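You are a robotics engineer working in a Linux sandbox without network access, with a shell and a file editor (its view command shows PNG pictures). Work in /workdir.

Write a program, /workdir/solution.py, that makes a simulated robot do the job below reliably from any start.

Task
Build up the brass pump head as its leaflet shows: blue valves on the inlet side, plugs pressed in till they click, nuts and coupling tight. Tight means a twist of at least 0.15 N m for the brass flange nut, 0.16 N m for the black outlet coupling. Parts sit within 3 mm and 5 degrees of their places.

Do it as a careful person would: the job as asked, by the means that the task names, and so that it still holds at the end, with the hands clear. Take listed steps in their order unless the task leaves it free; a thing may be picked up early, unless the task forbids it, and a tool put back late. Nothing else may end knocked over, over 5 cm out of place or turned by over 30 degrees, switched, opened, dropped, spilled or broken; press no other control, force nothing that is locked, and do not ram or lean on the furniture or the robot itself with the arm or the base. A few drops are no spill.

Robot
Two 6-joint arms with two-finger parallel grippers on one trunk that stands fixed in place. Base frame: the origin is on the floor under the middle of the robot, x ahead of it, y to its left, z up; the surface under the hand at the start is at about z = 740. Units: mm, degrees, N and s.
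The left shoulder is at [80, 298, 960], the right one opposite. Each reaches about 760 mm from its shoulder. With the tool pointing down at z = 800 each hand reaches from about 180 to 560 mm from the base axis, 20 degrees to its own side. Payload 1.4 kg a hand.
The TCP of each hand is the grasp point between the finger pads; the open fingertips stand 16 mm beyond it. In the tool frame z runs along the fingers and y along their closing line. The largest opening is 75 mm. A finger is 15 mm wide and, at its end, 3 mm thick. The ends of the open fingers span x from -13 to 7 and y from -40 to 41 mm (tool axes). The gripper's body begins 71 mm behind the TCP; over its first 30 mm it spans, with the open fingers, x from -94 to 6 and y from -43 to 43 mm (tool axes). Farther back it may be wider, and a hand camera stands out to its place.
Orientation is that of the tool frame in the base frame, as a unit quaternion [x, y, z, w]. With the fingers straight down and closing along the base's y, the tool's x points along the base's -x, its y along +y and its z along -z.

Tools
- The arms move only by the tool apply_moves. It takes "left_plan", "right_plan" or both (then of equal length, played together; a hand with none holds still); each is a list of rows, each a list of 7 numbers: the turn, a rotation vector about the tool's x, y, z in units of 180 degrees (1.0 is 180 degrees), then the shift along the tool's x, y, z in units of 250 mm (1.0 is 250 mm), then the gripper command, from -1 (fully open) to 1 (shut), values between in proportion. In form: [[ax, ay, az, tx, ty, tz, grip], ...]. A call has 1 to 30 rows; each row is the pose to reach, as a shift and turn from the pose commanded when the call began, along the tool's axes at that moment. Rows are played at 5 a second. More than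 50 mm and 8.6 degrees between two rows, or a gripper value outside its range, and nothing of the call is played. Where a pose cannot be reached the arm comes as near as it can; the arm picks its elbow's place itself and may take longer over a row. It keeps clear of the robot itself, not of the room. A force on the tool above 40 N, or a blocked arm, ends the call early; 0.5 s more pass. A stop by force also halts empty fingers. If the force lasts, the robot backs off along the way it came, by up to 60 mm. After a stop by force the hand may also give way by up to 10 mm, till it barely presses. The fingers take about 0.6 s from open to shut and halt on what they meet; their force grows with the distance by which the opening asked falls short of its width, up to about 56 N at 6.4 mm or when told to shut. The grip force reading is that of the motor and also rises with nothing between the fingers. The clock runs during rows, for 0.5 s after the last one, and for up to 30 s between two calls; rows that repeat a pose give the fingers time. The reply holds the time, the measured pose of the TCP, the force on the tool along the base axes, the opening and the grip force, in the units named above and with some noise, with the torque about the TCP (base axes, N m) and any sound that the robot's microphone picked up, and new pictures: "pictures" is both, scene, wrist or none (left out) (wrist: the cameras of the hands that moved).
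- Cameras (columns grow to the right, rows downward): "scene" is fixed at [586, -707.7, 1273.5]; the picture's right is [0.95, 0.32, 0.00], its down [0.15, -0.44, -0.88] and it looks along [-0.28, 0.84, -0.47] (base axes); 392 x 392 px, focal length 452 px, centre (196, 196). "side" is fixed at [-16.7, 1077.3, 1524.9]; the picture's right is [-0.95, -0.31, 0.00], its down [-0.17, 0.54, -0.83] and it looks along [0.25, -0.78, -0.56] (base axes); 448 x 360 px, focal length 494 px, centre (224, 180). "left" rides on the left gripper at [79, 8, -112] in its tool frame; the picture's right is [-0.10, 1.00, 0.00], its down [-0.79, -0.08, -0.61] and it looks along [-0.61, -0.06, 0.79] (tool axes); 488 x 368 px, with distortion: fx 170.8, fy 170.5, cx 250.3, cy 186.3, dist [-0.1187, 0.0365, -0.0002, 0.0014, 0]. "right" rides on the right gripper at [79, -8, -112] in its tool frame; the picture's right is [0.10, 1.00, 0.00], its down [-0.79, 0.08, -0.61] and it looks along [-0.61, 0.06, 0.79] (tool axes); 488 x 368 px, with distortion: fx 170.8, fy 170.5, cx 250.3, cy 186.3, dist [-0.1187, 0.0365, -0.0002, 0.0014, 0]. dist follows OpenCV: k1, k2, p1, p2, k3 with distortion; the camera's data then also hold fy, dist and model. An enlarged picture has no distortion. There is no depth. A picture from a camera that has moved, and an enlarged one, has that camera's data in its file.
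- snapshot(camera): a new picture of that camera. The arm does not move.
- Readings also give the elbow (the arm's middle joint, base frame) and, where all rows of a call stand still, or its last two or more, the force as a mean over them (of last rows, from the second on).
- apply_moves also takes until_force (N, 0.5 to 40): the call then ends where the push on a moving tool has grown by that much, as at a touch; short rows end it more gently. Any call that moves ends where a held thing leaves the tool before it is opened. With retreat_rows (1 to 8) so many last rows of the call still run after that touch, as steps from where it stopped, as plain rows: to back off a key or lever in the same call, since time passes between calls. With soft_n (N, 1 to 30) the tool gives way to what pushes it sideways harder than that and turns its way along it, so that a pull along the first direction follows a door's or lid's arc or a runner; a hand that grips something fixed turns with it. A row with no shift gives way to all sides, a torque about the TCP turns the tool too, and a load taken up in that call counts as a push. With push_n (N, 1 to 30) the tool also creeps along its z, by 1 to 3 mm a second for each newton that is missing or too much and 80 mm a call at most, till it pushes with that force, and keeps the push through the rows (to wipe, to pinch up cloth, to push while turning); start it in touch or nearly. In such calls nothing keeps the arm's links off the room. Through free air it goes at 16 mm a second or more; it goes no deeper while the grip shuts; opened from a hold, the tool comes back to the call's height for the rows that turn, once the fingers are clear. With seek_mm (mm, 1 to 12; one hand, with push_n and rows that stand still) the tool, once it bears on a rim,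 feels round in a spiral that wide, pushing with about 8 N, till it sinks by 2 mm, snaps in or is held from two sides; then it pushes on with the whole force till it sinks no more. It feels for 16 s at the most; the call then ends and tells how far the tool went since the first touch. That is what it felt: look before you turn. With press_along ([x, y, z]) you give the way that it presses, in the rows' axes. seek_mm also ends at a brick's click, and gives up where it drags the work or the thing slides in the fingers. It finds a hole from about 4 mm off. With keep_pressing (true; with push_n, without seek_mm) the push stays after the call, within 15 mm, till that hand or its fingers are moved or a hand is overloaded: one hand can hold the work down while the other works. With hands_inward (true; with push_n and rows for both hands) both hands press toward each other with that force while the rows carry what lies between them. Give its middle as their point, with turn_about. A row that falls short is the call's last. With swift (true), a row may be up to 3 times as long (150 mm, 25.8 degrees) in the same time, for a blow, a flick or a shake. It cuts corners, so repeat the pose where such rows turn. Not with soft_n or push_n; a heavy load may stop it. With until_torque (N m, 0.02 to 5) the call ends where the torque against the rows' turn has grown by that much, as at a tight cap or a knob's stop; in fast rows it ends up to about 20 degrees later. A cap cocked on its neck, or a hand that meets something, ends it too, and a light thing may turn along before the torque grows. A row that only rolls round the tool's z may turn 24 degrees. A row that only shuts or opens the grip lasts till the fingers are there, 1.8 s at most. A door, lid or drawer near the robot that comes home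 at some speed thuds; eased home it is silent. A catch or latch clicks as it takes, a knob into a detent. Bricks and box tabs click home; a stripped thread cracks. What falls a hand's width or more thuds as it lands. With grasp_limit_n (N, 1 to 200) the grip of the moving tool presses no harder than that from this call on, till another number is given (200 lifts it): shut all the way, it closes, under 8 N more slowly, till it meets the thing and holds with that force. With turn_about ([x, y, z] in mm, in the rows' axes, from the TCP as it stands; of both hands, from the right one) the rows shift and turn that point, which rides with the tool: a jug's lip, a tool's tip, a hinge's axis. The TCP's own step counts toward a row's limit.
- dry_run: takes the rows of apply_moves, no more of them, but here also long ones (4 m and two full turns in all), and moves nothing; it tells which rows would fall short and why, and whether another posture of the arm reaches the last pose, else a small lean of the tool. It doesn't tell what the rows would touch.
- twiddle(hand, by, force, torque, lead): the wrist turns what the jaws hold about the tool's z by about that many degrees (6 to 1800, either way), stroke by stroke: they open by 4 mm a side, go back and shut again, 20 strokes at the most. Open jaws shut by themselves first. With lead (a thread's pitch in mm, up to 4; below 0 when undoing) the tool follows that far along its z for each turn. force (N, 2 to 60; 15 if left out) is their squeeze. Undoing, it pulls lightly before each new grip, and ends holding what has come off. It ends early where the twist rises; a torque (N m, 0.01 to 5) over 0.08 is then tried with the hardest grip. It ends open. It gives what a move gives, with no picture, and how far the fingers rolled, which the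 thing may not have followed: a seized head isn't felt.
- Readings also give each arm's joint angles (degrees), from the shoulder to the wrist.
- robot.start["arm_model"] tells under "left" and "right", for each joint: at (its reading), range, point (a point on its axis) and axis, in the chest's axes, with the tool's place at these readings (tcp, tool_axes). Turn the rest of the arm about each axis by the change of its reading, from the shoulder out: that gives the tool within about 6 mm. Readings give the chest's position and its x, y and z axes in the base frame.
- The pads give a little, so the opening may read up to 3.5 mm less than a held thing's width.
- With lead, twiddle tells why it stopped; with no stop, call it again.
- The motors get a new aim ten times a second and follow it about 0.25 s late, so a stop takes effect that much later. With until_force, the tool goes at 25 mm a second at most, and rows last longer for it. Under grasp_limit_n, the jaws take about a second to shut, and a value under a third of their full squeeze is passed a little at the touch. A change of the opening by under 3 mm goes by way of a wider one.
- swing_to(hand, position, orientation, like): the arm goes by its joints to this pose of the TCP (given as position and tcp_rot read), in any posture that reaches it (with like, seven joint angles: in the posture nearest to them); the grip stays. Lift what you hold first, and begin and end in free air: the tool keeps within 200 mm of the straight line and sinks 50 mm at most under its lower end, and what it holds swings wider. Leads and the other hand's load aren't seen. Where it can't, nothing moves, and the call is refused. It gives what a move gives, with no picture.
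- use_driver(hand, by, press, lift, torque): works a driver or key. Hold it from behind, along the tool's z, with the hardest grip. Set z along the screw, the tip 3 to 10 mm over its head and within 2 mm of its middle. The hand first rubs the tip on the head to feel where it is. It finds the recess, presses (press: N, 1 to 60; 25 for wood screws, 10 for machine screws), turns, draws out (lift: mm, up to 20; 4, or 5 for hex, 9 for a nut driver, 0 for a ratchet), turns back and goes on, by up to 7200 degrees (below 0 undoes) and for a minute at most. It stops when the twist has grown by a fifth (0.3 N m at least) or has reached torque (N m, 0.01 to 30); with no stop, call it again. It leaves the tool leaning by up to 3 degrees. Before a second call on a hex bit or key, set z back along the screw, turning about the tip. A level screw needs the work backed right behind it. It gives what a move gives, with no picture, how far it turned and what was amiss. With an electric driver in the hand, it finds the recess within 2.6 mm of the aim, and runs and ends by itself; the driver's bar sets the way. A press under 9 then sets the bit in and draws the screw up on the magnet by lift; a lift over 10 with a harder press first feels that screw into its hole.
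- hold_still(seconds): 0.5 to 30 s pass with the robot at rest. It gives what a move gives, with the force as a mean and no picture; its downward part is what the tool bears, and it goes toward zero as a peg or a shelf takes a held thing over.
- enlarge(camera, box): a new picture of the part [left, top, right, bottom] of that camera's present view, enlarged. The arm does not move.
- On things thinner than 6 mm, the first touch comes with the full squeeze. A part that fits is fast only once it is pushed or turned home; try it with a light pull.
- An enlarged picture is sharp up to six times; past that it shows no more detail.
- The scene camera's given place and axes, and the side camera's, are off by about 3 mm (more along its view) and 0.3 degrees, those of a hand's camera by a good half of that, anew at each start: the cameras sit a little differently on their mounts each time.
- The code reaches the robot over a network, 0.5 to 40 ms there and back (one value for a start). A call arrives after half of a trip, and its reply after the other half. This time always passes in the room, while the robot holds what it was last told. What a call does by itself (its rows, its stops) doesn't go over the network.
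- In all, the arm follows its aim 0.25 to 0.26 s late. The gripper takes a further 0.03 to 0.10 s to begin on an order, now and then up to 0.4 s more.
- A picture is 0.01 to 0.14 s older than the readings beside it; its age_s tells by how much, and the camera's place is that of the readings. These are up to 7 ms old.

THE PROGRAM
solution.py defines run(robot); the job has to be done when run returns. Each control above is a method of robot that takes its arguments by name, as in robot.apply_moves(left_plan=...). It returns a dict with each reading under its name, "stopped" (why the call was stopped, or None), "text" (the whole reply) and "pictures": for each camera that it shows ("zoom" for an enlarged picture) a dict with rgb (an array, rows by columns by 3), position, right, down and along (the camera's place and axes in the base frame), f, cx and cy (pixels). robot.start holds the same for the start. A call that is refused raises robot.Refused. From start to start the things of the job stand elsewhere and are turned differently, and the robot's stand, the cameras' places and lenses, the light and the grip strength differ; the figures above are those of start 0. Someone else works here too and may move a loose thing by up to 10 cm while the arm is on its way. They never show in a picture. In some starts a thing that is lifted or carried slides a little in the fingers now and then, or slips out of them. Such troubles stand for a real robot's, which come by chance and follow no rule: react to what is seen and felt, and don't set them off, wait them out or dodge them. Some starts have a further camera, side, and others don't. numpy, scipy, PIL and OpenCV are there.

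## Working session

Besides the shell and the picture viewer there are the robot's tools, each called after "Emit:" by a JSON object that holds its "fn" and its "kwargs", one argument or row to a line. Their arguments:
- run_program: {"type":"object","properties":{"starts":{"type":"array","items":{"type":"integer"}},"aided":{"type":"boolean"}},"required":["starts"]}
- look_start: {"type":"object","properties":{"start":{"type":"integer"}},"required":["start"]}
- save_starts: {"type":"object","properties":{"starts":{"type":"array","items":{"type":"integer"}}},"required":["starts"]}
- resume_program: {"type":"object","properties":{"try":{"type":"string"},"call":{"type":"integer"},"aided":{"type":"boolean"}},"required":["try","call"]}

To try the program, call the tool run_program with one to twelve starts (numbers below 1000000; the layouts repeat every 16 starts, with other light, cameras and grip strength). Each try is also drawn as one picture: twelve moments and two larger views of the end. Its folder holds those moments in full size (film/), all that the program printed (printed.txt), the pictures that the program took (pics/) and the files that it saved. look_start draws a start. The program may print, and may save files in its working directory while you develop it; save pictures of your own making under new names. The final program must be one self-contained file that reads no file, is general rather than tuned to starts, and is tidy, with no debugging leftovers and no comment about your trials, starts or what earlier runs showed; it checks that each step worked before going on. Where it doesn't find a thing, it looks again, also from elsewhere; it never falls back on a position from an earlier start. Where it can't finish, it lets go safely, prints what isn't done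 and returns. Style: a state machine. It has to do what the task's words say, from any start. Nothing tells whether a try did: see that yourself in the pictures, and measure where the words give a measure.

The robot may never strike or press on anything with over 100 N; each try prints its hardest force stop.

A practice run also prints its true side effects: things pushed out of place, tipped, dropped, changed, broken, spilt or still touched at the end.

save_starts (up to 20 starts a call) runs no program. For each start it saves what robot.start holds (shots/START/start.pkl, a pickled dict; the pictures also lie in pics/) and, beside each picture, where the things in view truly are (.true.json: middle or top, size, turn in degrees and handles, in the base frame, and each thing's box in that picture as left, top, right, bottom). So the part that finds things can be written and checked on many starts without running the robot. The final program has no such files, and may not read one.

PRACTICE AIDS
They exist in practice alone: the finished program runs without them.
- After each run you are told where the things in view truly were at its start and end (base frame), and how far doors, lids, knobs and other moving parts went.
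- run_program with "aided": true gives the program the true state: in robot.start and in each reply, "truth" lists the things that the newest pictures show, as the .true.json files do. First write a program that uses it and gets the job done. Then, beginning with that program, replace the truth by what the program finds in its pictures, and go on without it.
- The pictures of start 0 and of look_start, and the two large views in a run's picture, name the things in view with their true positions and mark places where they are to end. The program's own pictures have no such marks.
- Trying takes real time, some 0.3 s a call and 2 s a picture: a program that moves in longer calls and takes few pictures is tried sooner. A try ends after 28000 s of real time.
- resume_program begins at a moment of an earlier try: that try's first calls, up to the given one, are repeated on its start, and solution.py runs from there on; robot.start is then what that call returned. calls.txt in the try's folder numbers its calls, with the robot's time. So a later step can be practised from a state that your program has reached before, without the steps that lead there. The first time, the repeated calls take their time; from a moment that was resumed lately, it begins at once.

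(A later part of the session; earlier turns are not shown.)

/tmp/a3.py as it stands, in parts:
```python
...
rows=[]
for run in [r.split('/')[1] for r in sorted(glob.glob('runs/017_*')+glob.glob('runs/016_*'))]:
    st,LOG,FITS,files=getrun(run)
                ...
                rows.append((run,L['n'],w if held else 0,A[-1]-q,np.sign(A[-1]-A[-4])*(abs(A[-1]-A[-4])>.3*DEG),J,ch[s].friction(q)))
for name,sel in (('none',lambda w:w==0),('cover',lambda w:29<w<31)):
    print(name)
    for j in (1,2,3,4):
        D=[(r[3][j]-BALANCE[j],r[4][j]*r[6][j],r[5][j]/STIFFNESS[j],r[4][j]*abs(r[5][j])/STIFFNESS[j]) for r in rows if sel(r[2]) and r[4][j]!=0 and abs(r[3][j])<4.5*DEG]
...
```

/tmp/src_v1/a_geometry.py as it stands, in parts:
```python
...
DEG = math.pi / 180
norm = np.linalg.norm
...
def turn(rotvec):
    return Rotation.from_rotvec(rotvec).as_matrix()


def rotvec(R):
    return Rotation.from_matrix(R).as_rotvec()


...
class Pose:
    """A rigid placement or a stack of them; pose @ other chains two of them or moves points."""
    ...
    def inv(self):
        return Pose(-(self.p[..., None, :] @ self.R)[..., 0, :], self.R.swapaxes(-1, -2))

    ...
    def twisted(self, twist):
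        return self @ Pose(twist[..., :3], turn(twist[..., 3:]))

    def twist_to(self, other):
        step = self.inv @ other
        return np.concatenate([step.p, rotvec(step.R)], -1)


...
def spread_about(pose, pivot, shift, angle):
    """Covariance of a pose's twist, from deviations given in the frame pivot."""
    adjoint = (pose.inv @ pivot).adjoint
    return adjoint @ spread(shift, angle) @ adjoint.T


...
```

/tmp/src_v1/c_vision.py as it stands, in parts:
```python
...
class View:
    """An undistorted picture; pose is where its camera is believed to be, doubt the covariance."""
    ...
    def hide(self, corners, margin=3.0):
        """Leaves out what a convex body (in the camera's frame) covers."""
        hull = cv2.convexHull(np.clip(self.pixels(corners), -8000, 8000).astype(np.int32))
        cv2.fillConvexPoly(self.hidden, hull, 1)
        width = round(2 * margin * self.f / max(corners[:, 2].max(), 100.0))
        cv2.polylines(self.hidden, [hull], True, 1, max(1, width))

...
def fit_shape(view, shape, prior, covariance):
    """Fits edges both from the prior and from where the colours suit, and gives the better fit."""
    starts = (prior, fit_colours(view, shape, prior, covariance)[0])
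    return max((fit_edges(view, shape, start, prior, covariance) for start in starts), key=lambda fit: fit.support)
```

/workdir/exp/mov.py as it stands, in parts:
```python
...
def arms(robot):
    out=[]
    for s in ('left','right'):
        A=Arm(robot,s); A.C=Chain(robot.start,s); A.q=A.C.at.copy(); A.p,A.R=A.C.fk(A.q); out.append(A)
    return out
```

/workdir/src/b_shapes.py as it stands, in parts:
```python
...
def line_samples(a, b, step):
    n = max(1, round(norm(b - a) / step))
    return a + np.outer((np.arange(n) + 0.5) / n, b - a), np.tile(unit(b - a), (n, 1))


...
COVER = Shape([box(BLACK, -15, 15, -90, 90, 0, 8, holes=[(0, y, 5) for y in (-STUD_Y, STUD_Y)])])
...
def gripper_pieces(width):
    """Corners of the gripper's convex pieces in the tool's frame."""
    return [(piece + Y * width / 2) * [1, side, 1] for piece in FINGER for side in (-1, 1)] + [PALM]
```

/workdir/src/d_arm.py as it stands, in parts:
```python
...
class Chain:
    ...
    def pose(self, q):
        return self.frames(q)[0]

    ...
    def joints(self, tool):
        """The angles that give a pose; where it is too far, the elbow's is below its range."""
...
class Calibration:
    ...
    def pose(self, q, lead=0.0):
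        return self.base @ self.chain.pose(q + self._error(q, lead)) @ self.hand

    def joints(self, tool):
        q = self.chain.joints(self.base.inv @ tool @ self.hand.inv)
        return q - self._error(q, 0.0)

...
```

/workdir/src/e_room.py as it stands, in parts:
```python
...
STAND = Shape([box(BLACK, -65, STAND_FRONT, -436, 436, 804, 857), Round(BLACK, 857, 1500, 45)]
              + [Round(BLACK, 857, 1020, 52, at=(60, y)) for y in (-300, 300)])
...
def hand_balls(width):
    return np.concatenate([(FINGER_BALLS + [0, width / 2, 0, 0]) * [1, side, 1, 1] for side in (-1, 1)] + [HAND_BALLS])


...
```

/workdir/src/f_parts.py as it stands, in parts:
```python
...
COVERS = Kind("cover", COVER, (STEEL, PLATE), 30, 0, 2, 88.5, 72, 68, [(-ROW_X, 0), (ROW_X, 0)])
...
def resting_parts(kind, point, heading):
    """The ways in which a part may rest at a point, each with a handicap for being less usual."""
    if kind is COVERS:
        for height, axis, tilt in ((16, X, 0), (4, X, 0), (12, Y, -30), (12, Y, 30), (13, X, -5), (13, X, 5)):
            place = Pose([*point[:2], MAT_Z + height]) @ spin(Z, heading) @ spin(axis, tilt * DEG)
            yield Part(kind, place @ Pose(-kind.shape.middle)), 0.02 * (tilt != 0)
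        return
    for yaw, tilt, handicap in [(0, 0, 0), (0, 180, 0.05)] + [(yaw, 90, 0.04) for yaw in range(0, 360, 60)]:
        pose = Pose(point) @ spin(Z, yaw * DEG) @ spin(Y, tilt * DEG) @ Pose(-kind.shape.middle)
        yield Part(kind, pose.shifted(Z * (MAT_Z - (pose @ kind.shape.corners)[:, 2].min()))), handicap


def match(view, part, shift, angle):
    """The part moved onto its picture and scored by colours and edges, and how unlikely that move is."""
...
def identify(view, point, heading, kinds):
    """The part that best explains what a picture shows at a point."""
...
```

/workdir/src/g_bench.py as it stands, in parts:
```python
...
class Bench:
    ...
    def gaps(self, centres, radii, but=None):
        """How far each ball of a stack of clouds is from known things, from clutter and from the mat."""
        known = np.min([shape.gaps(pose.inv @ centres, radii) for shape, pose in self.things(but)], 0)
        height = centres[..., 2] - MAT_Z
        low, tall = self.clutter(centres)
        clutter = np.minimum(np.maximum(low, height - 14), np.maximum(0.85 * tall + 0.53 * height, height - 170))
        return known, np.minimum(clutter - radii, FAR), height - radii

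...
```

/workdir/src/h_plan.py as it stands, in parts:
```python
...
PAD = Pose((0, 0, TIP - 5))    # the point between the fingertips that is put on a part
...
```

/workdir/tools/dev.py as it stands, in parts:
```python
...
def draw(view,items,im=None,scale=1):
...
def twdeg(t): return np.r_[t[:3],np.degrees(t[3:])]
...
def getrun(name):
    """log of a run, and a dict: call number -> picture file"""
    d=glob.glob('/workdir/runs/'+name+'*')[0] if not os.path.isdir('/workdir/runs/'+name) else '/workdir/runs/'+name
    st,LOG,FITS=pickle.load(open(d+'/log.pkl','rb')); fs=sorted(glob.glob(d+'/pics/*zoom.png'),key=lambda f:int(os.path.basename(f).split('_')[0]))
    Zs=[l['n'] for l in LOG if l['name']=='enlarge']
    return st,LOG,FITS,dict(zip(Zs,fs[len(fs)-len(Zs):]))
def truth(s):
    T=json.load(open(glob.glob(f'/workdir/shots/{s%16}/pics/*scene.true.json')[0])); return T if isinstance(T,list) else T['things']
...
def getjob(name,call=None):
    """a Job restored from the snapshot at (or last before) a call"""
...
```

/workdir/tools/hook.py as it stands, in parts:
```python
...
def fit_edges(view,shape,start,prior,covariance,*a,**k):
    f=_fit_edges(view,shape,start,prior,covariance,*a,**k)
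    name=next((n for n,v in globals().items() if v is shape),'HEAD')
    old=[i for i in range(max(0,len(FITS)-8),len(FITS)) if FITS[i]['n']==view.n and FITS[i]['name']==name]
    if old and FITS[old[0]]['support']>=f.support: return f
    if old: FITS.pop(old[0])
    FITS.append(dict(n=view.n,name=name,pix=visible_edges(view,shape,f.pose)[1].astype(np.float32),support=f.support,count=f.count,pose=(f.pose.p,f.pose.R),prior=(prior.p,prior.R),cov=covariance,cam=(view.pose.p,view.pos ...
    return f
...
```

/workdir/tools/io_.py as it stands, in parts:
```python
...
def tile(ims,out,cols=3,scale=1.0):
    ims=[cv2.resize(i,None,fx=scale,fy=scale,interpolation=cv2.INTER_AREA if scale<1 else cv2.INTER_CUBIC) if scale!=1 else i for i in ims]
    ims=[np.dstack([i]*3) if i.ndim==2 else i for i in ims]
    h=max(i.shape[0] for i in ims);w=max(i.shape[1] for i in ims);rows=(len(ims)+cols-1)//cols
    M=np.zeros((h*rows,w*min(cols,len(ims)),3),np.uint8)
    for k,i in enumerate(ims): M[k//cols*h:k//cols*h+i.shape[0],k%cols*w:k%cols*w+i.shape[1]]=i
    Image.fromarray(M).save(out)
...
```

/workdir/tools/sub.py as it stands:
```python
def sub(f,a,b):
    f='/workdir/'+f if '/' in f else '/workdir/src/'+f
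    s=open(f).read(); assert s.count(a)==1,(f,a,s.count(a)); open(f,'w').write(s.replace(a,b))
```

```bash
cd /workdir && ls runs/017_start32/pics | wc -l; ls runs/017_start32/pics | tail -3; ./py tools/show.py 017_start32 236 248 4 330; ls view; cat tools/show.py; cat > /tmp/a5.py <<'E'
from dev import *
run='017_start47'
st,LOG,FITS,files=getrun(run); j=getjob(run,125); arm=j.arms[1]
cmd={}
for L in LOG[:135]:
    r=L['rep']
    if L['name']=='swing_to': s=L['kw']['hand']; cmd[s]=Pose(L['kw']['position'],Rotation.from_quat(L['kw']['orientation']).as_matrix())
    if L['name']=='apply_moves':
        s='left' if 'left_plan' in L['kw'] else 'right'
        if s not in cmd: continue
        R=np.array(L['kw'][s+'_plan']); P=cmd[s].twisted(np.c_[R[:,3:6]*250,R[:,:3]*np.pi]); A=arm.chain.joints(P); cmd[s]=P[-1]
        if L['n']>=126:
            print(L['n'],r['right_position'],r['right_joint angles'],r['right_width'])
            for w in (0,75):
                h=hand_balls(w); g=STAND.gaps(P@h[:,:3],h[:,3]); print('  ',w,g.min(1).round())
            if L['n']==126:
                for i in range(14,len(A)): print('      ',i+1,P[i].p,np.degrees(A[i]).round())
E
./py /tmp/a5.py
```

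```text
402
385_zoom.png
386_zoom.json
386_zoom.png
a.png
b.png
"""./py tools/show.py RUN first last [cols] [size] [cam]: enlarged pictures of a run with their fits"""
from dev import *
d=glob.glob('runs/'+sys.argv[1]+'*')[0]; a,b=int(sys.argv[2]),int(sys.argv[3]); cols=int(sys.argv[4]) if len(sys.argv)>4 else 5; size=int(sys.argv[5]) if len(sys.argv)>5 else 320
only=sys.argv[6].split(',') if len(sys.argv)>6 else None
st,LOG,FITS=pickle.load(open(d+'/log.pkl','rb')); fs=sorted(glob.glob(d+'/pics/*zoom.png'),key=lambda f:int(os.path.basename(f).split('_')[0])); ims=[]
Zs=[l for l in LOG if l['name']=='enlarge']
for l,f in zip(Zs,fs[len(fs)-len(Zs):]):
    F=[x for x in FITS if x['n']==l['n']]
    if not a<=l['n']<=b or (only and l['kw']['camera'] not in only and not any(x['name'] in only for x in F) and str(l['n']) not in only): continue
    im=np.array(Image.open(f).convert('RGB')); k=size/max(im.shape[:2]); im=cv2.resize(((im/255.)**.75*255).astype(np.uint8),None,fx=k,fy=k,interpolation=cv2.INTER_AREA if k<1 else cv2.INTER_CUBIC)
    F=sorted(F,key=lambda x:-x['support'])[:3]
    for x,c in list(zip(F,[(0,255,255),(255,0,255),(255,128,0)]))[::-1]:
        for p in x['pix']:
            u=((p+.5)*k-.5).round().astype(int)
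            if 0<=u[0]<im.shape[1] and 0<=u[1]<im.shape[0]: im[u[1],u[0]]=c
    ims.append(label(im,f"{l['n']} "+' '.join(f"{x['name'][:5]} {x['support']:.2f}" for x in F)))
tile(ims,'view/a.png',cols)
126 [149.5, -229.1, 962.3] [23.6, -17.8, 0.0, 126.0, 85.7, 92.9, 58.5] 0.0
   0 [25. 25. 25. 25. 25. 25. 25. 25. 25. 25. 25. 25. 25. 25. 25. 25. 25. 25. 25. 25. 25. 25. 25. 15. 17. 25. 25. 25.]
   75 [25. 25. 25. 25. 25. 25. 25. 25. 25. 25. 25. 25. 25. 25. 25. 24. 20. 17. 15. 14. 13. 10. 22. 25. -4. -6. -3. -3.]
       15 [ 145.29 -227.11  983.66] [ 30. -24. 123.  86.   3.  41.]
       16 [ 145.75 -228.08  977.49] [ 28. -23. 124.  86.   3.  46.]
       17 [ 146.29 -229.22  971.03] [ 26. -21. 125.  86.   3.  51.]
       18 [ 146.81 -230.61  964.28] [ 24. -19. 126.  86.   3.  56.]
       19 [ 147.19 -232.28  957.26] [ 23. -17. 127.  86.   3.  61.]
       20 [ 147.28 -234.26  949.93] [ 21. -14. 128.  86.   3.  66.]
       21 [ 146.93 -236.56  942.27] [ 19. -12. 129.  86.   3.  70.]
       22 [ 145.94 -239.17  934.37] [ 17.  -8. 130.  86.   3.  75.]
       23 [ 159.64 -238.19  914.3 ] [ 15.  -4. 131.  81.   3.  80.]
       24 [ 174.79 -238.38  885.79] [ 13.   3. 132.  75.   3.  85.]
       25 [ 191.12 -238.11  846.87] [ 12.  12. 133.  66.   3.  89.]
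       26 [ 199.58 -237.01  820.01] [ 11.  18. 133.  60.   3.  90.]
       27 [ 202.87 -236.46  806.32] [ 11.  21. 133.  57.   3.  90.]
       28 [ 202.87 -236.46  806.32] [ 11.  21. 133.  57.   3.  90.]
128 [161.4, -229.8, 879.8] [19.8, -5.3, 0.0, 137.7, 68.2, 93.5, 71.9] 0.0
   0 [ 25.  25.  25.  25.  25.  25.  25.  25.  25.  25.  25.  24.  19.  13.   8.   2.  -3.  -8. -10. -11.]
   75 [21. 21. 22. 22. 22. 22. 22. 23. 23. 23. 23. 19. 17. 16. 17. 17. 12.  7.  2. -3.]
130 [162.7, -229.4, 879.0] [19.7, -5.2, 0.0, 137.7, 67.8, 93.4, 71.9] 0.0
   0 [-10.  -9.  -9.  -8.  -7.  -6.  -4.  -3.  -0.   2.   5.   6.  15.  17.  19.  20.  21.  21.  21.]
   75 [ -8. -14. -19. -24. -27. -27. -28. -28. -27. -27. -24. -23. -17. -16. -13. -12. -12. -11. -11.]
133 [164.8, -228.5, 876.5] [19.8, -4.6, 0.0, 137.6, 67.1, 93.5, 72.3] 0.0
   0 [ 3. -1. -5. -6. -5. -4. -2. -1. -0.  1.  2.  4.  5. 14. 15. 16. 17. 18.]
   75 [ 16.  13.   9.   6.   3.  -1.  -4.  -7. -11. -14. -17. -21. -24. -16. -15. -14. -13. -13.]
135 [164.8, -228.6, 906.2] [19.8, -7.8, 0.0, 133.0, 74.9, 93.5, 72.2] 0.0
   0 [12. 19. 25. 25. 25.]
   75 [24. 25. 25. 25. 25.]
```

View /workdir/view/a.png

```text
The path /workdir/view/a.png does not exist. Please provide a valid path.
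```

```bash
cd /workdir && cat > /tmp/a6.py <<'E'
from dev import *
for s in range(16):
    T=truth(s); print(s,[(t['name'][:9],np.round(t['centre']).astype(int).tolist(),round(t['yaw']),t['size']) for t in T if 'cover' in t['name'] or 'rack' in t['name']])
print([t['name'] for t in truth(12)])
E
./py /tmp/a6.py; cat /tmp/pl3.py
```

```text
0 [('black val', [218, 23, 756], -99, [180.0, 30.0, 8.0]), ('black val', [280, 18, 756], -90, [180.0, 30.0, 8.0])]
1 [('black val', [288, 3, 752], -86, [180.0, 30.0, 8.0]), ('black val', [374, 16, 756], -82, [180.0, 30.0, 8.0])]
2 [('black val', [220, -32, 756], -90, [180.0, 30.0, 8.0]), ('black val', [280, -32, 756], -90, [180.0, 30.0, 8.0])]
3 [('black val', [220, -82, 756], -90, [180.0, 30.0, 8.0]), ('black val', [286, -72, 756], -91, [180.0, 30.0, 8.0])]
4 [('black val', [220, 18, 756], -90, [180.0, 30.0, 8.0]), ('black val', [288, 16, 756], -94, [180.0, 30.0, 8.0])]
5 [('black val', [218, -38, 756], -95, [180.0, 30.0, 8.0]), ('black val', [287, -27, 756], -95, [180.0, 30.0, 8.0])]
6 [('black val', [269, -36, 756], -81, [180.0, 30.0, 8.0]), ('black val', [331, -34, 756], -87, [180.0, 30.0, 8.0])]
7 [('black val', [380, -72, 756], -90, [180.0, 30.0, 8.0]), ('black val', [430, -82, 756], -90, [180.0, 30.0, 8.0])]
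8 [('black val', [426, -44, 756], -45, [180.0, 30.0, 8.0]), ('black val', [470, 1, 756], -45, [180.0, 30.0, 8.0])]
9 [('black val', [205, -82, 752], -86, [180.0, 30.0, 8.0]), ('black val', [296, 18, 756], -87, [180.0, 30.0, 8.0])]
10 [('black val', [291, 13, 753], -85, [180.0, 30.0, 8.0]), ('black val', [390, -1, 756], -86, [180.0, 30.0, 8.0])]
11 [('black val', [320, -32, 756], -90, [180.0, 30.0, 8.0]), ('black val', [378, -56, 756], -91, [180.0, 30.0, 8.0])]
12 [('black val', [173, 49, 744], -91, [180.0, 30.0, 8.0]), ('black val', [286, 55, 756], -94, [180.0, 30.0, 8.0])]
13 [('black val', [202, -111, 756], -97, [180.0, 30.0, 8.0]), ('black val', [285, -141, 756], -95, [180.0, 30.0, 8.0])]
14 [('black val', [189, 28, 751], -90, [180.0, 30.0, 8.0]), ('black val', [279, 14, 756], -78, [180.0, 30.0, 8.0])]
15 [('black val', [192, -155, 754], -78, [180.0, 30.0, 8.0]), ('black val', [282, -142, 756], -81, [180.0, 30.0, 8.0])]
['blue check valve', 'blue check valve', 'blue check valve', 'black valve cover', 'red check valve', 'red check valve', 'red check valve', 'black valve cover', 'large jetter', 'valve plug', 'valve plug', 'valve plug', 'brass flange nut', 'brass flange nut', 'valve plug', 'valve plug']
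from dev import *
# planning on the true layouts, nominal calibration
H=pickle.load(open('exp/heads.pkl','rb'))
HP={0:(405,34),1:(507,34),2:(405,-17),3:(407,-67),4:(405,34),5:(405,-17),6:(456,-17),7:(554,-63),8:(546,100),9:(405,33),10:(505,37),11:(505,-17),12:(403,82),13:(407,-117),14:(405,33),15:(406,-117)}
NM={'blue':BLUE_VALVES,'red c':RED_VALVES,'valve plug':PLUGS,'cover':COVERS,'nut':NUTS,'jetter':JETTERS,'coupling':COUPLINGS}
for s in map(int,sys.argv[1:]):
    j=getjob('015_start19'); b=j.bench=Bench(Pose([*HP[s],740])); b.clear[:]=True; b._chart()
    for a in j.arms: a.calibration=Calibration(a.chain)
    j.steps=[Step(k,p) for k in KINDS for p in k.places]
    for st in j.steps[:12]: b.build_in(st.kind,st.place)
    j.steps=j.steps[12:14]
    for t in truth(s):
        k=next((v for n,v in NM.items() if n in t['name']),None)
        if k is COVERS: b.parts.append(Part(k,Pose(t['centre'])@spin(Z,wrap((t['yaw']+90)*DEG,math.pi))@(spin(Y,-t['tilt']*DEG) if t['tilt']>10 else Pose())@Pose(-k.shape.middle)))
        elif k in(NUTS,JETTERS,COUPLINGS): b.parts.append(Part(k,Pose([*t['centre'][:2],740])))
    print(s)
    while j.steps:
        t=time.time(); parts=sorted([p for p in b.parts if p.kind is j.kind],key=lambda p:norm(p.middle-j.seat.p))
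        for n,p in enumerate(j.plans(parts)):
            if p and (len(parts)==1): print('   ',n,p.part.middle.round(),round(p.part.heading/DEG),p.arm.side,round(p.cost,1),'tool z',p.tool.up,'at',(p.part.pose.inv@p.tool@PAD.p).round(),np.degrees(p.arm.calibration.joints(p.tool)).round(),f'{time.time()-t:.1f}s')
            if p and len(parts)>1: break
        b.parts.remove(p.part if p else parts[0]); b.build_in(j.kind,j.steps.pop(0).place)
```

```bash
cd /workdir && ls -la view; df -h /workdir | tail -1; du -sh runs; grep -n "def tile" -A12 tools/io_.py; ./py tools/show.py 017_start32 236 248 4 330; ls -la view; file view/a.png
```

```text
total 1300
drwxr-xr-x  2 agent agent    4096 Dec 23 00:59 .
drwxr-xr-x 10 agent agent    4096 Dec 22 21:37 ..
-rw-r--r--  1 agent agent 1322611 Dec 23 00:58 b.png
/dev/vda        252G  2.7G   79G   4% /
1.2G	runs
20:def tile(ims,out,cols=3,scale=1.0):
21-    ims=[cv2.resize(i,None,fx=scale,fy=scale,interpolation=cv2.INTER_AREA if scale<1 else cv2.INTER_CUBIC) if scale!=1 else i for i in ims]
22-    ims=[np.dstack([i]*3) if i.ndim==2 else i for i in ims]
23-    h=max(i.shape[0] for i in ims);w=max(i.shape[1] for i in ims);rows=(len(ims)+cols-1)//cols
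24-    M=np.zeros((h*rows,w*min(cols,len(ims)),3),np.uint8)
25-    for k,i in enumerate(ims): M[k//cols*h:k//cols*h+i.shape[0],k%cols*w:k%cols*w+i.shape[1]]=i
26-    Image.fromarray(M).save(out)
27-def plot(series,title='',size=(380,300),lim=None,line=False):
28-    im=np.full((size[1],size[0],3),255,np.uint8); A=np.vstack([np.array(s).reshape(-1,2) for s in series])
29-    lo,hi=(A.min(0),A.max(0)) if lim is None else map(np.array,lim); sp=(hi-lo)*1.1+1e-9; lo=lo-sp*.045
30-    f=lambda p:(int((p[0]-lo[0])/sp[0]*size[0]),int(size[1]-(p[1]-lo[1])/sp[1]*size[1]))
31-    for ax in(0,1):
32-        st=10**np.floor(np.log10(sp[ax]/3)); st*=5 if sp[ax]/st>20 else 2 if sp[ax]/st>10 else 1
total 2352
drwxr-xr-x  2 agent agent    4096 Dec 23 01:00 .
drwxr-xr-x 10 agent agent    4096 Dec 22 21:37 ..
-rw-r--r--  1 agent agent 1074148 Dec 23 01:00 a.png
-rw-r--r--  1 agent agent 1322611 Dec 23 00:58 b.pngbash: file: command not found
```

```bash
cd /workdir && ls -la view; ./py tools/show.py 017_start32 236 248 4 330; cp view/a.png view/c1.png; ls -la view
```

```text
total 2352
drwxr-xr-x  2 agent agent    4096 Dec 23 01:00 .
drwxr-xr-x 10 agent agent    4096 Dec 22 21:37 ..
-rw-r--r--  1 agent agent 1074148 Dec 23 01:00 a.png
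-rw-r--r--  1 agent agent 1322611 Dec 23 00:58 b.png
total 3404
drwxr-xr-x  2 agent agent    4096 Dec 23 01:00 .
drwxr-xr-x 10 agent agent    4096 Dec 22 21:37 ..
-rw-r--r--  1 agent agent 1074148 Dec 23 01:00 a.png
-rw-r--r--  1 agent agent 1322611 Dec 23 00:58 b.png
-rw-r--r--  1 agent agent 1074148 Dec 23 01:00 c1.png
```

View /workdir/view/c1.png

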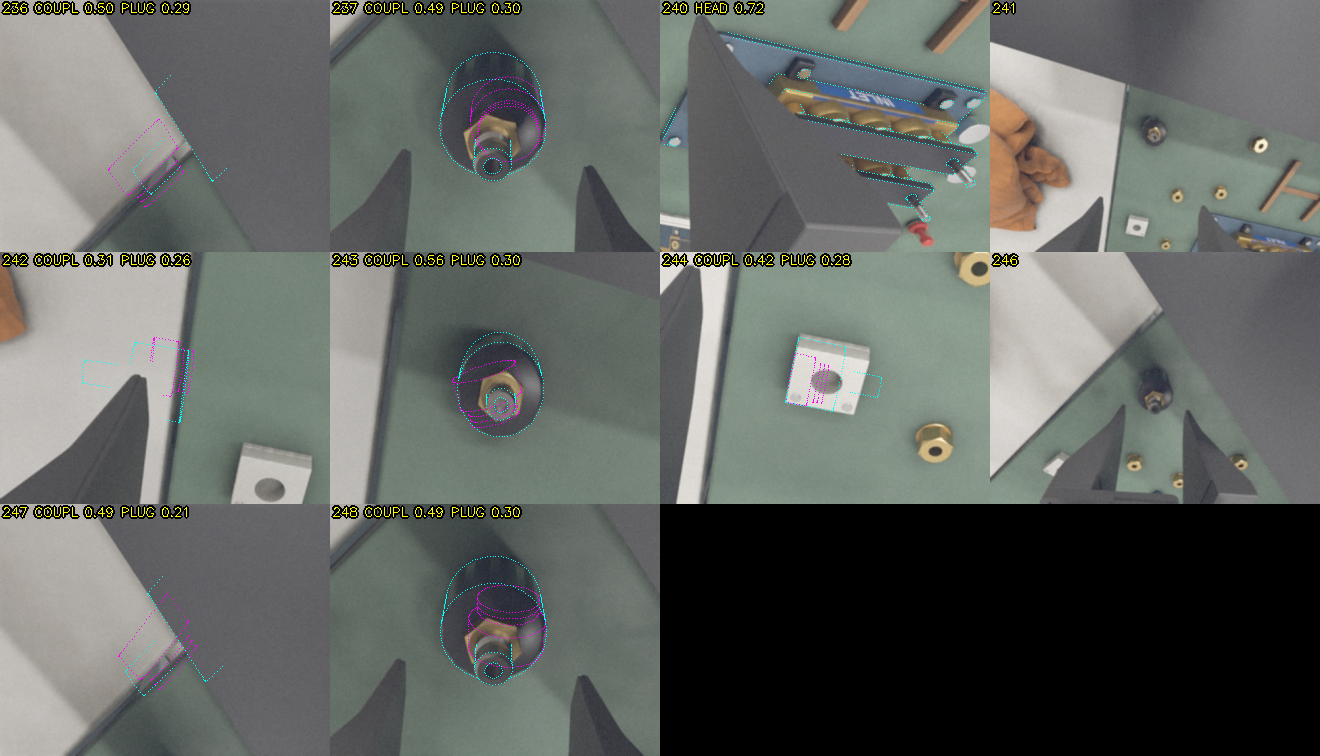

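```bash
cd /workdir && grep "identify cover" runs/017_start42/notes.txt | head -5; grep "identify cover" runs/017_start33/notes.txt | head -3; cat >> tools/dev.py <<'E'
def getview(r,n,w=75):
    st,LOG,FITS,F=getrun(r); l=LOG[n-1]; v=View(dict(l['rep']['pictures']['zoom'],rgb=np.array(Image.open(F[n]).convert('RGB'))),Pose(*l['cam'][:2]),l['cam'][2])
    m=Pose((79,8 if l['kw']['camera']=='left' else -8,-112),turn(rotvec(np.array([[-.1,1,0],[-.79,-.08,-.61],[-.61,-.06,.79]] if l['kw']['camera']=='left' else [[.1,1,0],[-.79,.08,-.61],[-.61,.06,.79]]).T)))
    for g in gripper_pieces(w): v.hide(m.inv@g,2.)
    v.mount=m
    return v
E
cat > /tmp/a7.py <<'E'
from dev import *
ims=[]
v=getview('017_start42',114); print(v.pose.p)
R=[match(v,p,6,5) for p,h in resting_parts(COVERS,np.array([291,13,750]),5*DEG)]
for p,s in R: print(round(p.score,2),round(s,1),p.middle,np.degrees(p.pose.up))
for n in (114,120):
    v=getview('017_start42',n); im=((v.rgb/255)**.6*255).astype(np.uint8); k=700/max(v.size); ims.append(cv2.resize(im,None,fx=k,fy=k,interpolation=cv2.INTER_CUBIC))
tile(ims,'view/c2.png',2)
E
./py /tmp/a7.py
```

```text
[12 13s]   identify cover 0.65 [291.5 15.9 757.9] tilt 0 heading 5
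[71 78s]   identify cover 0.77 [389.4 0.3 754.9] tilt 0 heading 4
[114 132s]   identify cover 0.81 [288.6 14.4 754.] tilt 1 heading 5
[132 156s]   identify cover 0.64 [415. 37.2 750.2] tilt 19 heading 0
[11 14s]   identify cover 0.77 [286.7 0.7 751.3] tilt 39 heading 5
[75 81s]   identify cover 0.74 [372.3 15.7 754.8] tilt 0 heading 8
[97 109s]   identify cover 0.68 [408.7 21.6 753.5] tilt 1 heading 7
[ 226.41  110.42 1073.59]
0.81 4.1 [288.6   14.4  753.99] [-0.93  0.41 57.29]
0.78 2.0 [290.1   13.94 742.87] [-0.76  0.26 57.29]
0.82 3.8 [289.34  14.15 753.17] [-22.65  -1.12  52.62]
0.72 8.9 [288.59  14.13 750.48] [ 7.34  1.39 56.81]
0.83 10.5 [289.26  13.86 749.5 ] [-4.75  4.51 56.92]
0.78 5.5 [289.    14.68 751.52] [-3.14 -4.63 57.02]
```

View /workdir/view/c2.png

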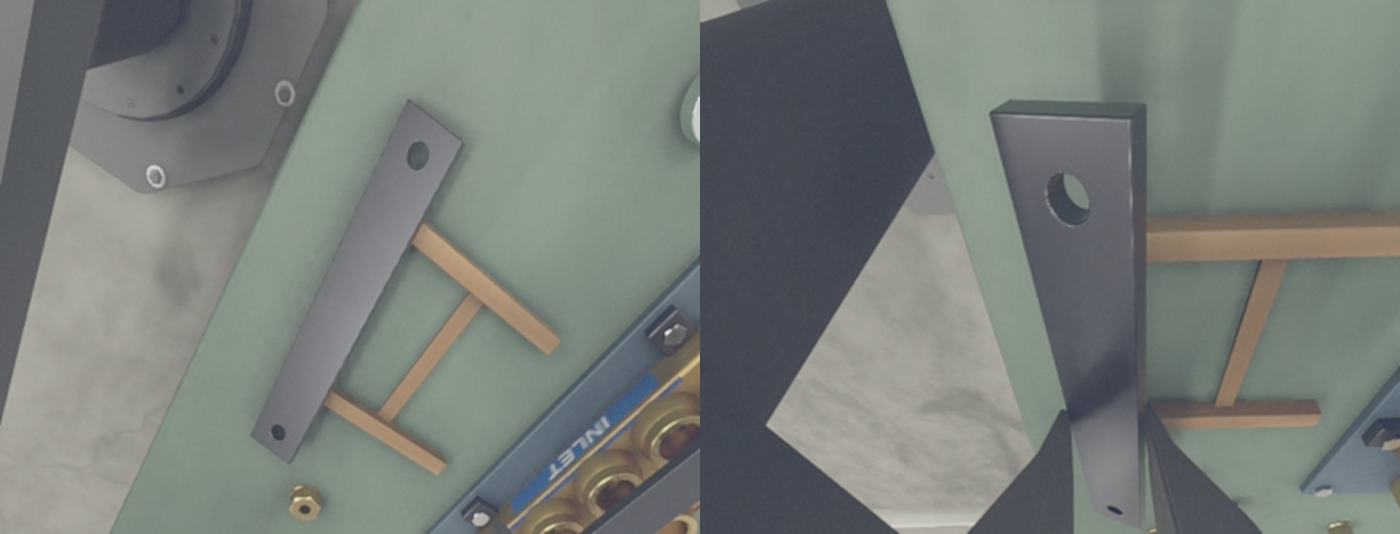

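```bash
cd /workdir && cat tools/covtest.py; cat tools/sub.py
```

```text
from dev import *
import types
from multiprocessing import Pool
def one(r):
    st,LOG,FITS,F=getrun(r); out=[]; s=int(r.split('start')[1])
    for t in [t for t in truth(s) if 'cover' in t['name']]:
        c=np.array(t['centre']); V=[]
        for l in LOG:
            if l['name']=='enlarge' and l['kw']['camera'] in('left','right') and 'cam' in l and (l['n']<66 or (r,l['n']) in(('015_start27',210),('015_start19',170),('015_start19',178),('015_start23',151),('015_start22',177))):
                p=l['rep']['pictures']['zoom']; P=Pose(*l['cam'][:2]); x=P.inv@(Pose(c)@spin(Z,(t['yaw']+90)*DEG)@COVER.corners); sz=np.array(Image.open(F[l['n']]).size); u=x[:,:2]/x[:,2:]*p['f']+[p['cx'],p['cy']]
                if (u>0).all() and (u<sz).all() and (x[:,2]>0).all(): V.append((-norm(np.ptp(u,axis=0)),l['n'],tuple((P.p/15).round())))
        seen=set(); line=f"{s%16} {t['centre'][0]:.0f} z{t['centre'][2]-740:.0f} t{t['tilt']}: "
        for _,n,key in sorted(V):
            if key in seen or len(seen)>=4: continue
            seen.add(key); l=LOG[n-1]; v=View(dict(l['rep']['pictures']['zoom'],rgb=np.array(Image.open(F[n]).convert('RGB'))),Pose(*l['cam'][:2]))
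            m=Pose((79,8 if l['kw']['camera']=='left' else -8,-112),turn(rotvec(np.array([[-.1,1,0],[-.79,-.08,-.61],[-.61,-.06,.79]] if l['kw']['camera']=='left' else [[.1,1,0],[-.79,.08,-.61],[-.61,.06,.79]]).T)))
            for g in gripper_pieces(75 if n<66 else 43): v.hide(m.inv@g,2.)
            p=identify(v,c+np.r_[np.random.randn(2)*4,0],(t['yaw']+90+np.random.randn()*2)*DEG,[COVERS]); d=p.middle-c
            line+=f"[{n} {p.score:.2f} {d[0]:.0f},{d[1]:.0f},{d[2]:.1f} t{p.pose.tilt/DEG:.0f}] "
        out.append(line)
    return '\n'.join(out)
if __name__=='__main__':
    for x in Pool(2).imap(one,[f'015_start{s}' for s in(18,19,22,23,27)]): print(x)
def sub(f,a,b):
    f='/workdir/'+f if '/' in f else '/workdir/src/'+f
    s=open(f).read(); assert s.count(a)==1,(f,a,s.count(a)); open(f,'w').write(s.replace(a,b))
```

```bash
cd /workdir && cat > tools/covtest.py <<'E'
from dev import *
from multiprocessing import Pool
def one(r):
    st,LOG,FITS,F=getrun(r); out=[]; s=int(r.split('start')[1]); seen=set()
    for f in FITS:
        if f['name']!='COVER' or f['support']<.5: continue
        m=Pose(*f['cam'])@Pose(*f['pose'])@COVER.middle
        for t in [t for t in truth(s) if 'cover' in t['name']]:
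            c=np.array(t['centre']); key=(tuple(c),tuple((f['cam'][0]/25).round()))
            if norm((m-c)[:2])>9 or m[2]>768 or key in seen: continue
            seen.add(key); v=getview(r,f['n'],75 if f['cam'][0][2]>980 else 43); rs=np.random.default_rng(f['n'])
            p=identify(v,c+np.r_[rs.normal(size=2)*3,0],(t['yaw']+90+rs.normal()*2)*DEG,[COVERS]); d=p.middle-c
            out.append((r,f['n'],c[0],t['tilt'],p.score,d,p.pose.tilt/DEG,f['cam'][0][2]))
    return out
if __name__=='__main__':
    R=sum(Pool(2).map(one,[r.split('/')[1] for r in sorted(glob.glob('runs/01[5-9]_*'))]),[])
    bad=[x for x in R if abs(x[5][2])>6 or abs(x[6]-x[3])>9]
    for x in bad: print(x[:4],round(x[4],2),x[5].round(1),round(x[6]),round(x[7]))
    print(len(R),'bad',len(bad),'min score',np.sort([x[4] for x in R])[:5],'dz',np.mean([x[5][2] for x in R]),np.std([x[5][2] for x in R]),'tilt err',np.std([x[6]-x[3] for x in R]))
E
./py tools/covtest.py; cat > /tmp/e.py <<'E'
from sub import sub
sub('b_shapes.py',"    n = max(1, round(norm(b - a) / step))\n","    n = np.clip(round(norm(b - a) / step), 1, 36)\n")
E
./py /tmp/e.py; ./py tools/covtest.py
```

```text
('017_start42', 114, np.float64(291.0), 24) 0.81 [-2.4  1.4  1.1] 1 1074
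41 bad 1 min score [0.58 0.6  0.64 0.67 0.68] dz -0.9700125549375836 0.8371766597765274 tilt err 3.706865555818709
('017_start42', 114, np.float64(291.0), 24) 0.81 [-2.4  1.4  1. ] 1 1074
41 bad 1 min score [0.58 0.6  0.65 0.68 0.69] dz -0.9568244887693044 0.8239295716228974 tilt err 3.682364897441466
```

```bash
cd /workdir && sed -i 's/step), 1, 36)/step), 1, 24)/' src/b_shapes.py && ./py /tmp/a7.py | head -8; sed -i 's/0.02 \* (tilt != 0)/0.005 * (tilt != 0)/' src/f_parts.py; ./py tools/covtest.py
```

```text
[ 226.41  110.42 1073.59]
0.81 3.7 [288.53  14.41 754.24] [-0.87  0.52 57.29]
0.78 8.9 [289.6   13.69 746.49] [-0.65  1.6  57.27]
0.82 4.4 [289.38  14.23 753.59] [-23.42  -1.17  52.28]
0.71 8.7 [288.35  14.18 751.52] [ 7.39  1.59 56.79]
0.82 10.1 [289.24  13.9  749.72] [-4.86  4.41 56.92]
0.8 20.4 [288.47  14.26 756.2 ] [-3.3  -2.88 57.13]
41 bad 0 min score [0.52 0.61 0.64 0.68 0.69] dz -0.91530681058483 0.6895449586755389 tilt err 0.9527401080855238
```

```bash
cd /workdir && cat > /tmp/e.py <<'E'
from sub import sub
sub('b_shapes.py',"    n = np.clip(round(norm(b - a) / step), 1, 24)\n","    n = max(1, round(norm(b - a) / step))\n")
E
./py /tmp/e.py; ./py tools/covtest.py; cat > /tmp/a8.py <<'E'
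from dev import *
ims=[]
for r,n,n0 in [('017_start42',120,120),('017_start42',122,120),('017_start40',110,100),('017_start40',119,100),('017_start33',81,81),('017_start41',76,76),('017_start41',80,76),('017_start33',108,108)]:
    st,LOG,FITS,F=getrun(r); v=getview(r,n,37); prior=Pose(*[f for f in FITS if f['n']==n0 and f['name']=='COVER'][0]['prior']); held=v.mount@prior
    t=time.time(); f0=fit_edges(v,COVER,prior,prior,spread_about(held,PAD,.6,[.5,.7,.5]))
    pivot=Pose(PAD.p,held.R); R=[]
    for roll,pitch,drop in [(0,0,0),(24,0,0),(-24,0,0),(0,12,0),(0,-12,0),(0,24,0),(0,-24,0),(0,0,-10)]:
        h=pivot.twisted(np.r_[0,0,drop,pitch*DEG,roll*DEG,0])@pivot.inv@held
        R.append(fit_shape(v,COVER,v.mount.inv@h,spread_about(h,pivot,[.8,4,3],[4,4,1.2])))
    b=max(R,key=lambda f:f.support)
    print(r,n,round(f0.support,2),np.array([f.support for f in R]),twdeg(prior.twist_to(b.pose)).round(1),round(time.time()-t,1))
    v.rgb=(v.rgb/255)**.6*255; ims.append(draw(v,[(COVER,b.pose,(0,255,255))],scale=330/max(v.size)))
tile(ims,'view/c3.png',4)
E
./py /tmp/a8.py
```

```text
41 bad 0 min score [0.58 0.6  0.64 0.67 0.68] dz -1.018858173755955 0.8352406808450562 tilt err 0.9463561082641089
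017_start42 120 0.57 [0.63 0.61 0.73 0.6  0.63 0.48 0.6  0.6 ] [  1.    1.7  -1.3  -1.4 -25.7  -0.1] 1.4
017_start42 122 0.55 [0.56 0.59 0.59 0.55 0.55 0.51 0.55 0.59] [-0.7  1.5 -1.8  0.1 14.1 -0.5] 0.9
017_start40 110 0.35 [0.62 0.5  0.57 0.67 0.67 0.49 0.55 0.6 ] [ 0.5  1.   0.7 10.4 -5.1  0.1] 0.9
017_start40 119 0.29 [0.59 0.49 0.5  0.6  0.65 0.25 0.23 0.57] [ 0.8  0.9  0.6  9.8 -5.3 -0.1] 1.1
017_start33 81 0.41 [0.43 0.3  0.37 0.3  0.3  0.28 0.25 0.25] [-1.6  0.1  1.  -0.9  1.6  0.8] 1.1
017_start41 76 0.77 [0.78 0.77 0.76 0.7  0.77 0.57 0.77 0.77] [ 1.3 -1.8  1.2  0.2 -3.9  0.1] 1.1
017_start41 80 0.74 [0.75 0.73 0.75 0.67 0.75 0.48 0.65 0.72] [ 1.4 -1.8  0.7 -0.6 -4.7  0.1] 0.9
017_start33 108 0.72 [0.75 0.76 0.64 0.67 0.75 0.58 0.75 0.75] [-2.8  1.   0.9  0.6  9.6  0.2] 1.0
```

View /workdir/view/c3.png

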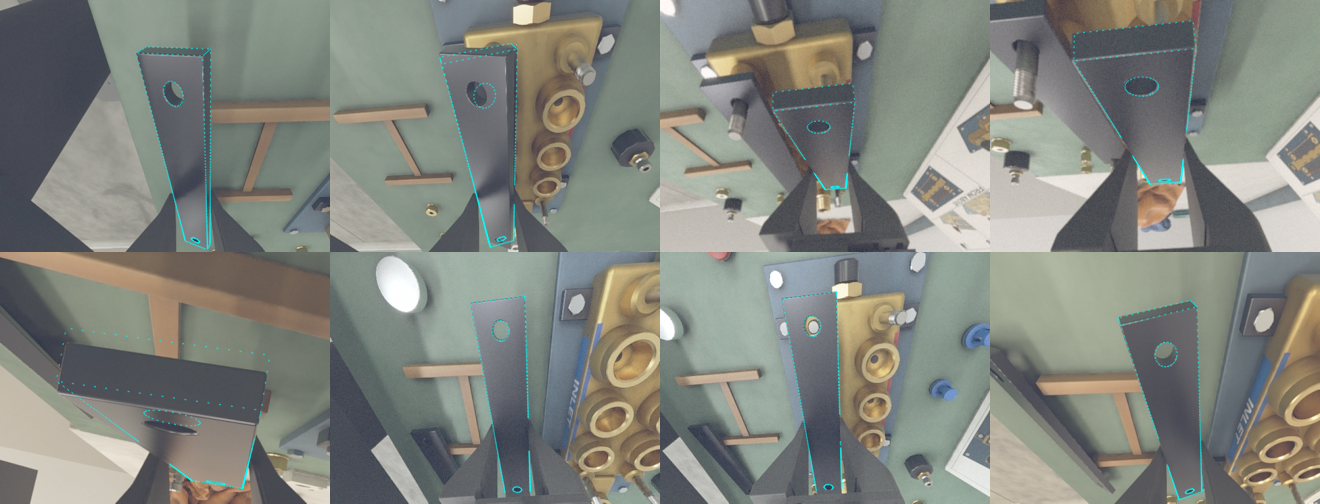

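```bash
cd /workdir && sed -e "s/glob.glob('runs\/017_\*')+/glob.glob('runs\/017_*')+glob.glob('runs\/015_*')+/" -e "s/(('none',lambda w:w==0),('cover',lambda w:29<w<31))/(('valve',lambda w:12<w<14.8),('plug',lambda w:26<w<28.6),('nut',lambda w:18<w<20),('coupling',lambda w:34<w<37))/" -e "s/for j in (1,2,3,4)/for j in (3,)/" /tmp/a3.py | head -n -2 > /tmp/a3b.py; ./py /tmp/a3b.py; grep -n "BALANCE" src/*.py | cut -c1-170
```

```text
valve
3 22 [0.88 0.07 0.18] 0.3884173668328394
     [0.96 0.07] 0.3889742870791596
plug
3 6 [ 2.31 -1.06 -1.06] 0.13589148199567397
     [ 2.31 -2.11] 0.13589148199567402
nut
3 127 [ 0.93 -1.53 -1.5 ] 0.4866634063210516
     [ 0.65 -1.64] 0.4976465509566821
coupling
3 28 [0.7  0.57 1.07] 0.25129083720374545
     [0.93 0.34] 0.2599466424911208
src/d_arm.py:12:BALANCE = np.array([0, -0.2, -0.1, -0.1, 0, 0]) * DEG          # the lead at which a joint is at ease
src/d_arm.py:203:                self.aim = self.q + BALANCE
src/d_arm.py:224:        return self.q + BALANCE + np.clip(self.aim - self.q - BALANCE, -0.4 * self.friction, 0.4 * self.friction)
src/d_arm.py:229:        return q + BALANCE + torques / STIFFNESS + self.chain.friction(q) * (np.arange(6) == SHOULDER)
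src/d_arm.py:242:            aims.append(at + BALANCE + self.chain.friction(at) * way)
src/i_skills.py:24:    lead = np.where(abs(arm.aim - arm.q - BALANCE) > 0.45 * arm.friction, arm.aim - arm.q, BALANCE + 0.8 * arm.friction)
src/i_skills.py:34:        back = moved * (2 * (lead - BALANCE) + np.sign(lead - BALANCE) * (abs(step) + 1.0 * DEG))
src/i_skills.py:42:    start[SHOULDER] = arm.q[SHOULDER] + BALANCE[SHOULDER] + math.copysign(arm.friction[SHOULDER], depth)
src/i_skills.py:76:        arm.play([arm.calibration.joints(turned_about(arm.tool, pivot, lead)) + BALANCE] * 3)
src/z_main.py:416:        self.arm.play([self.arm.q + BALANCE])
```

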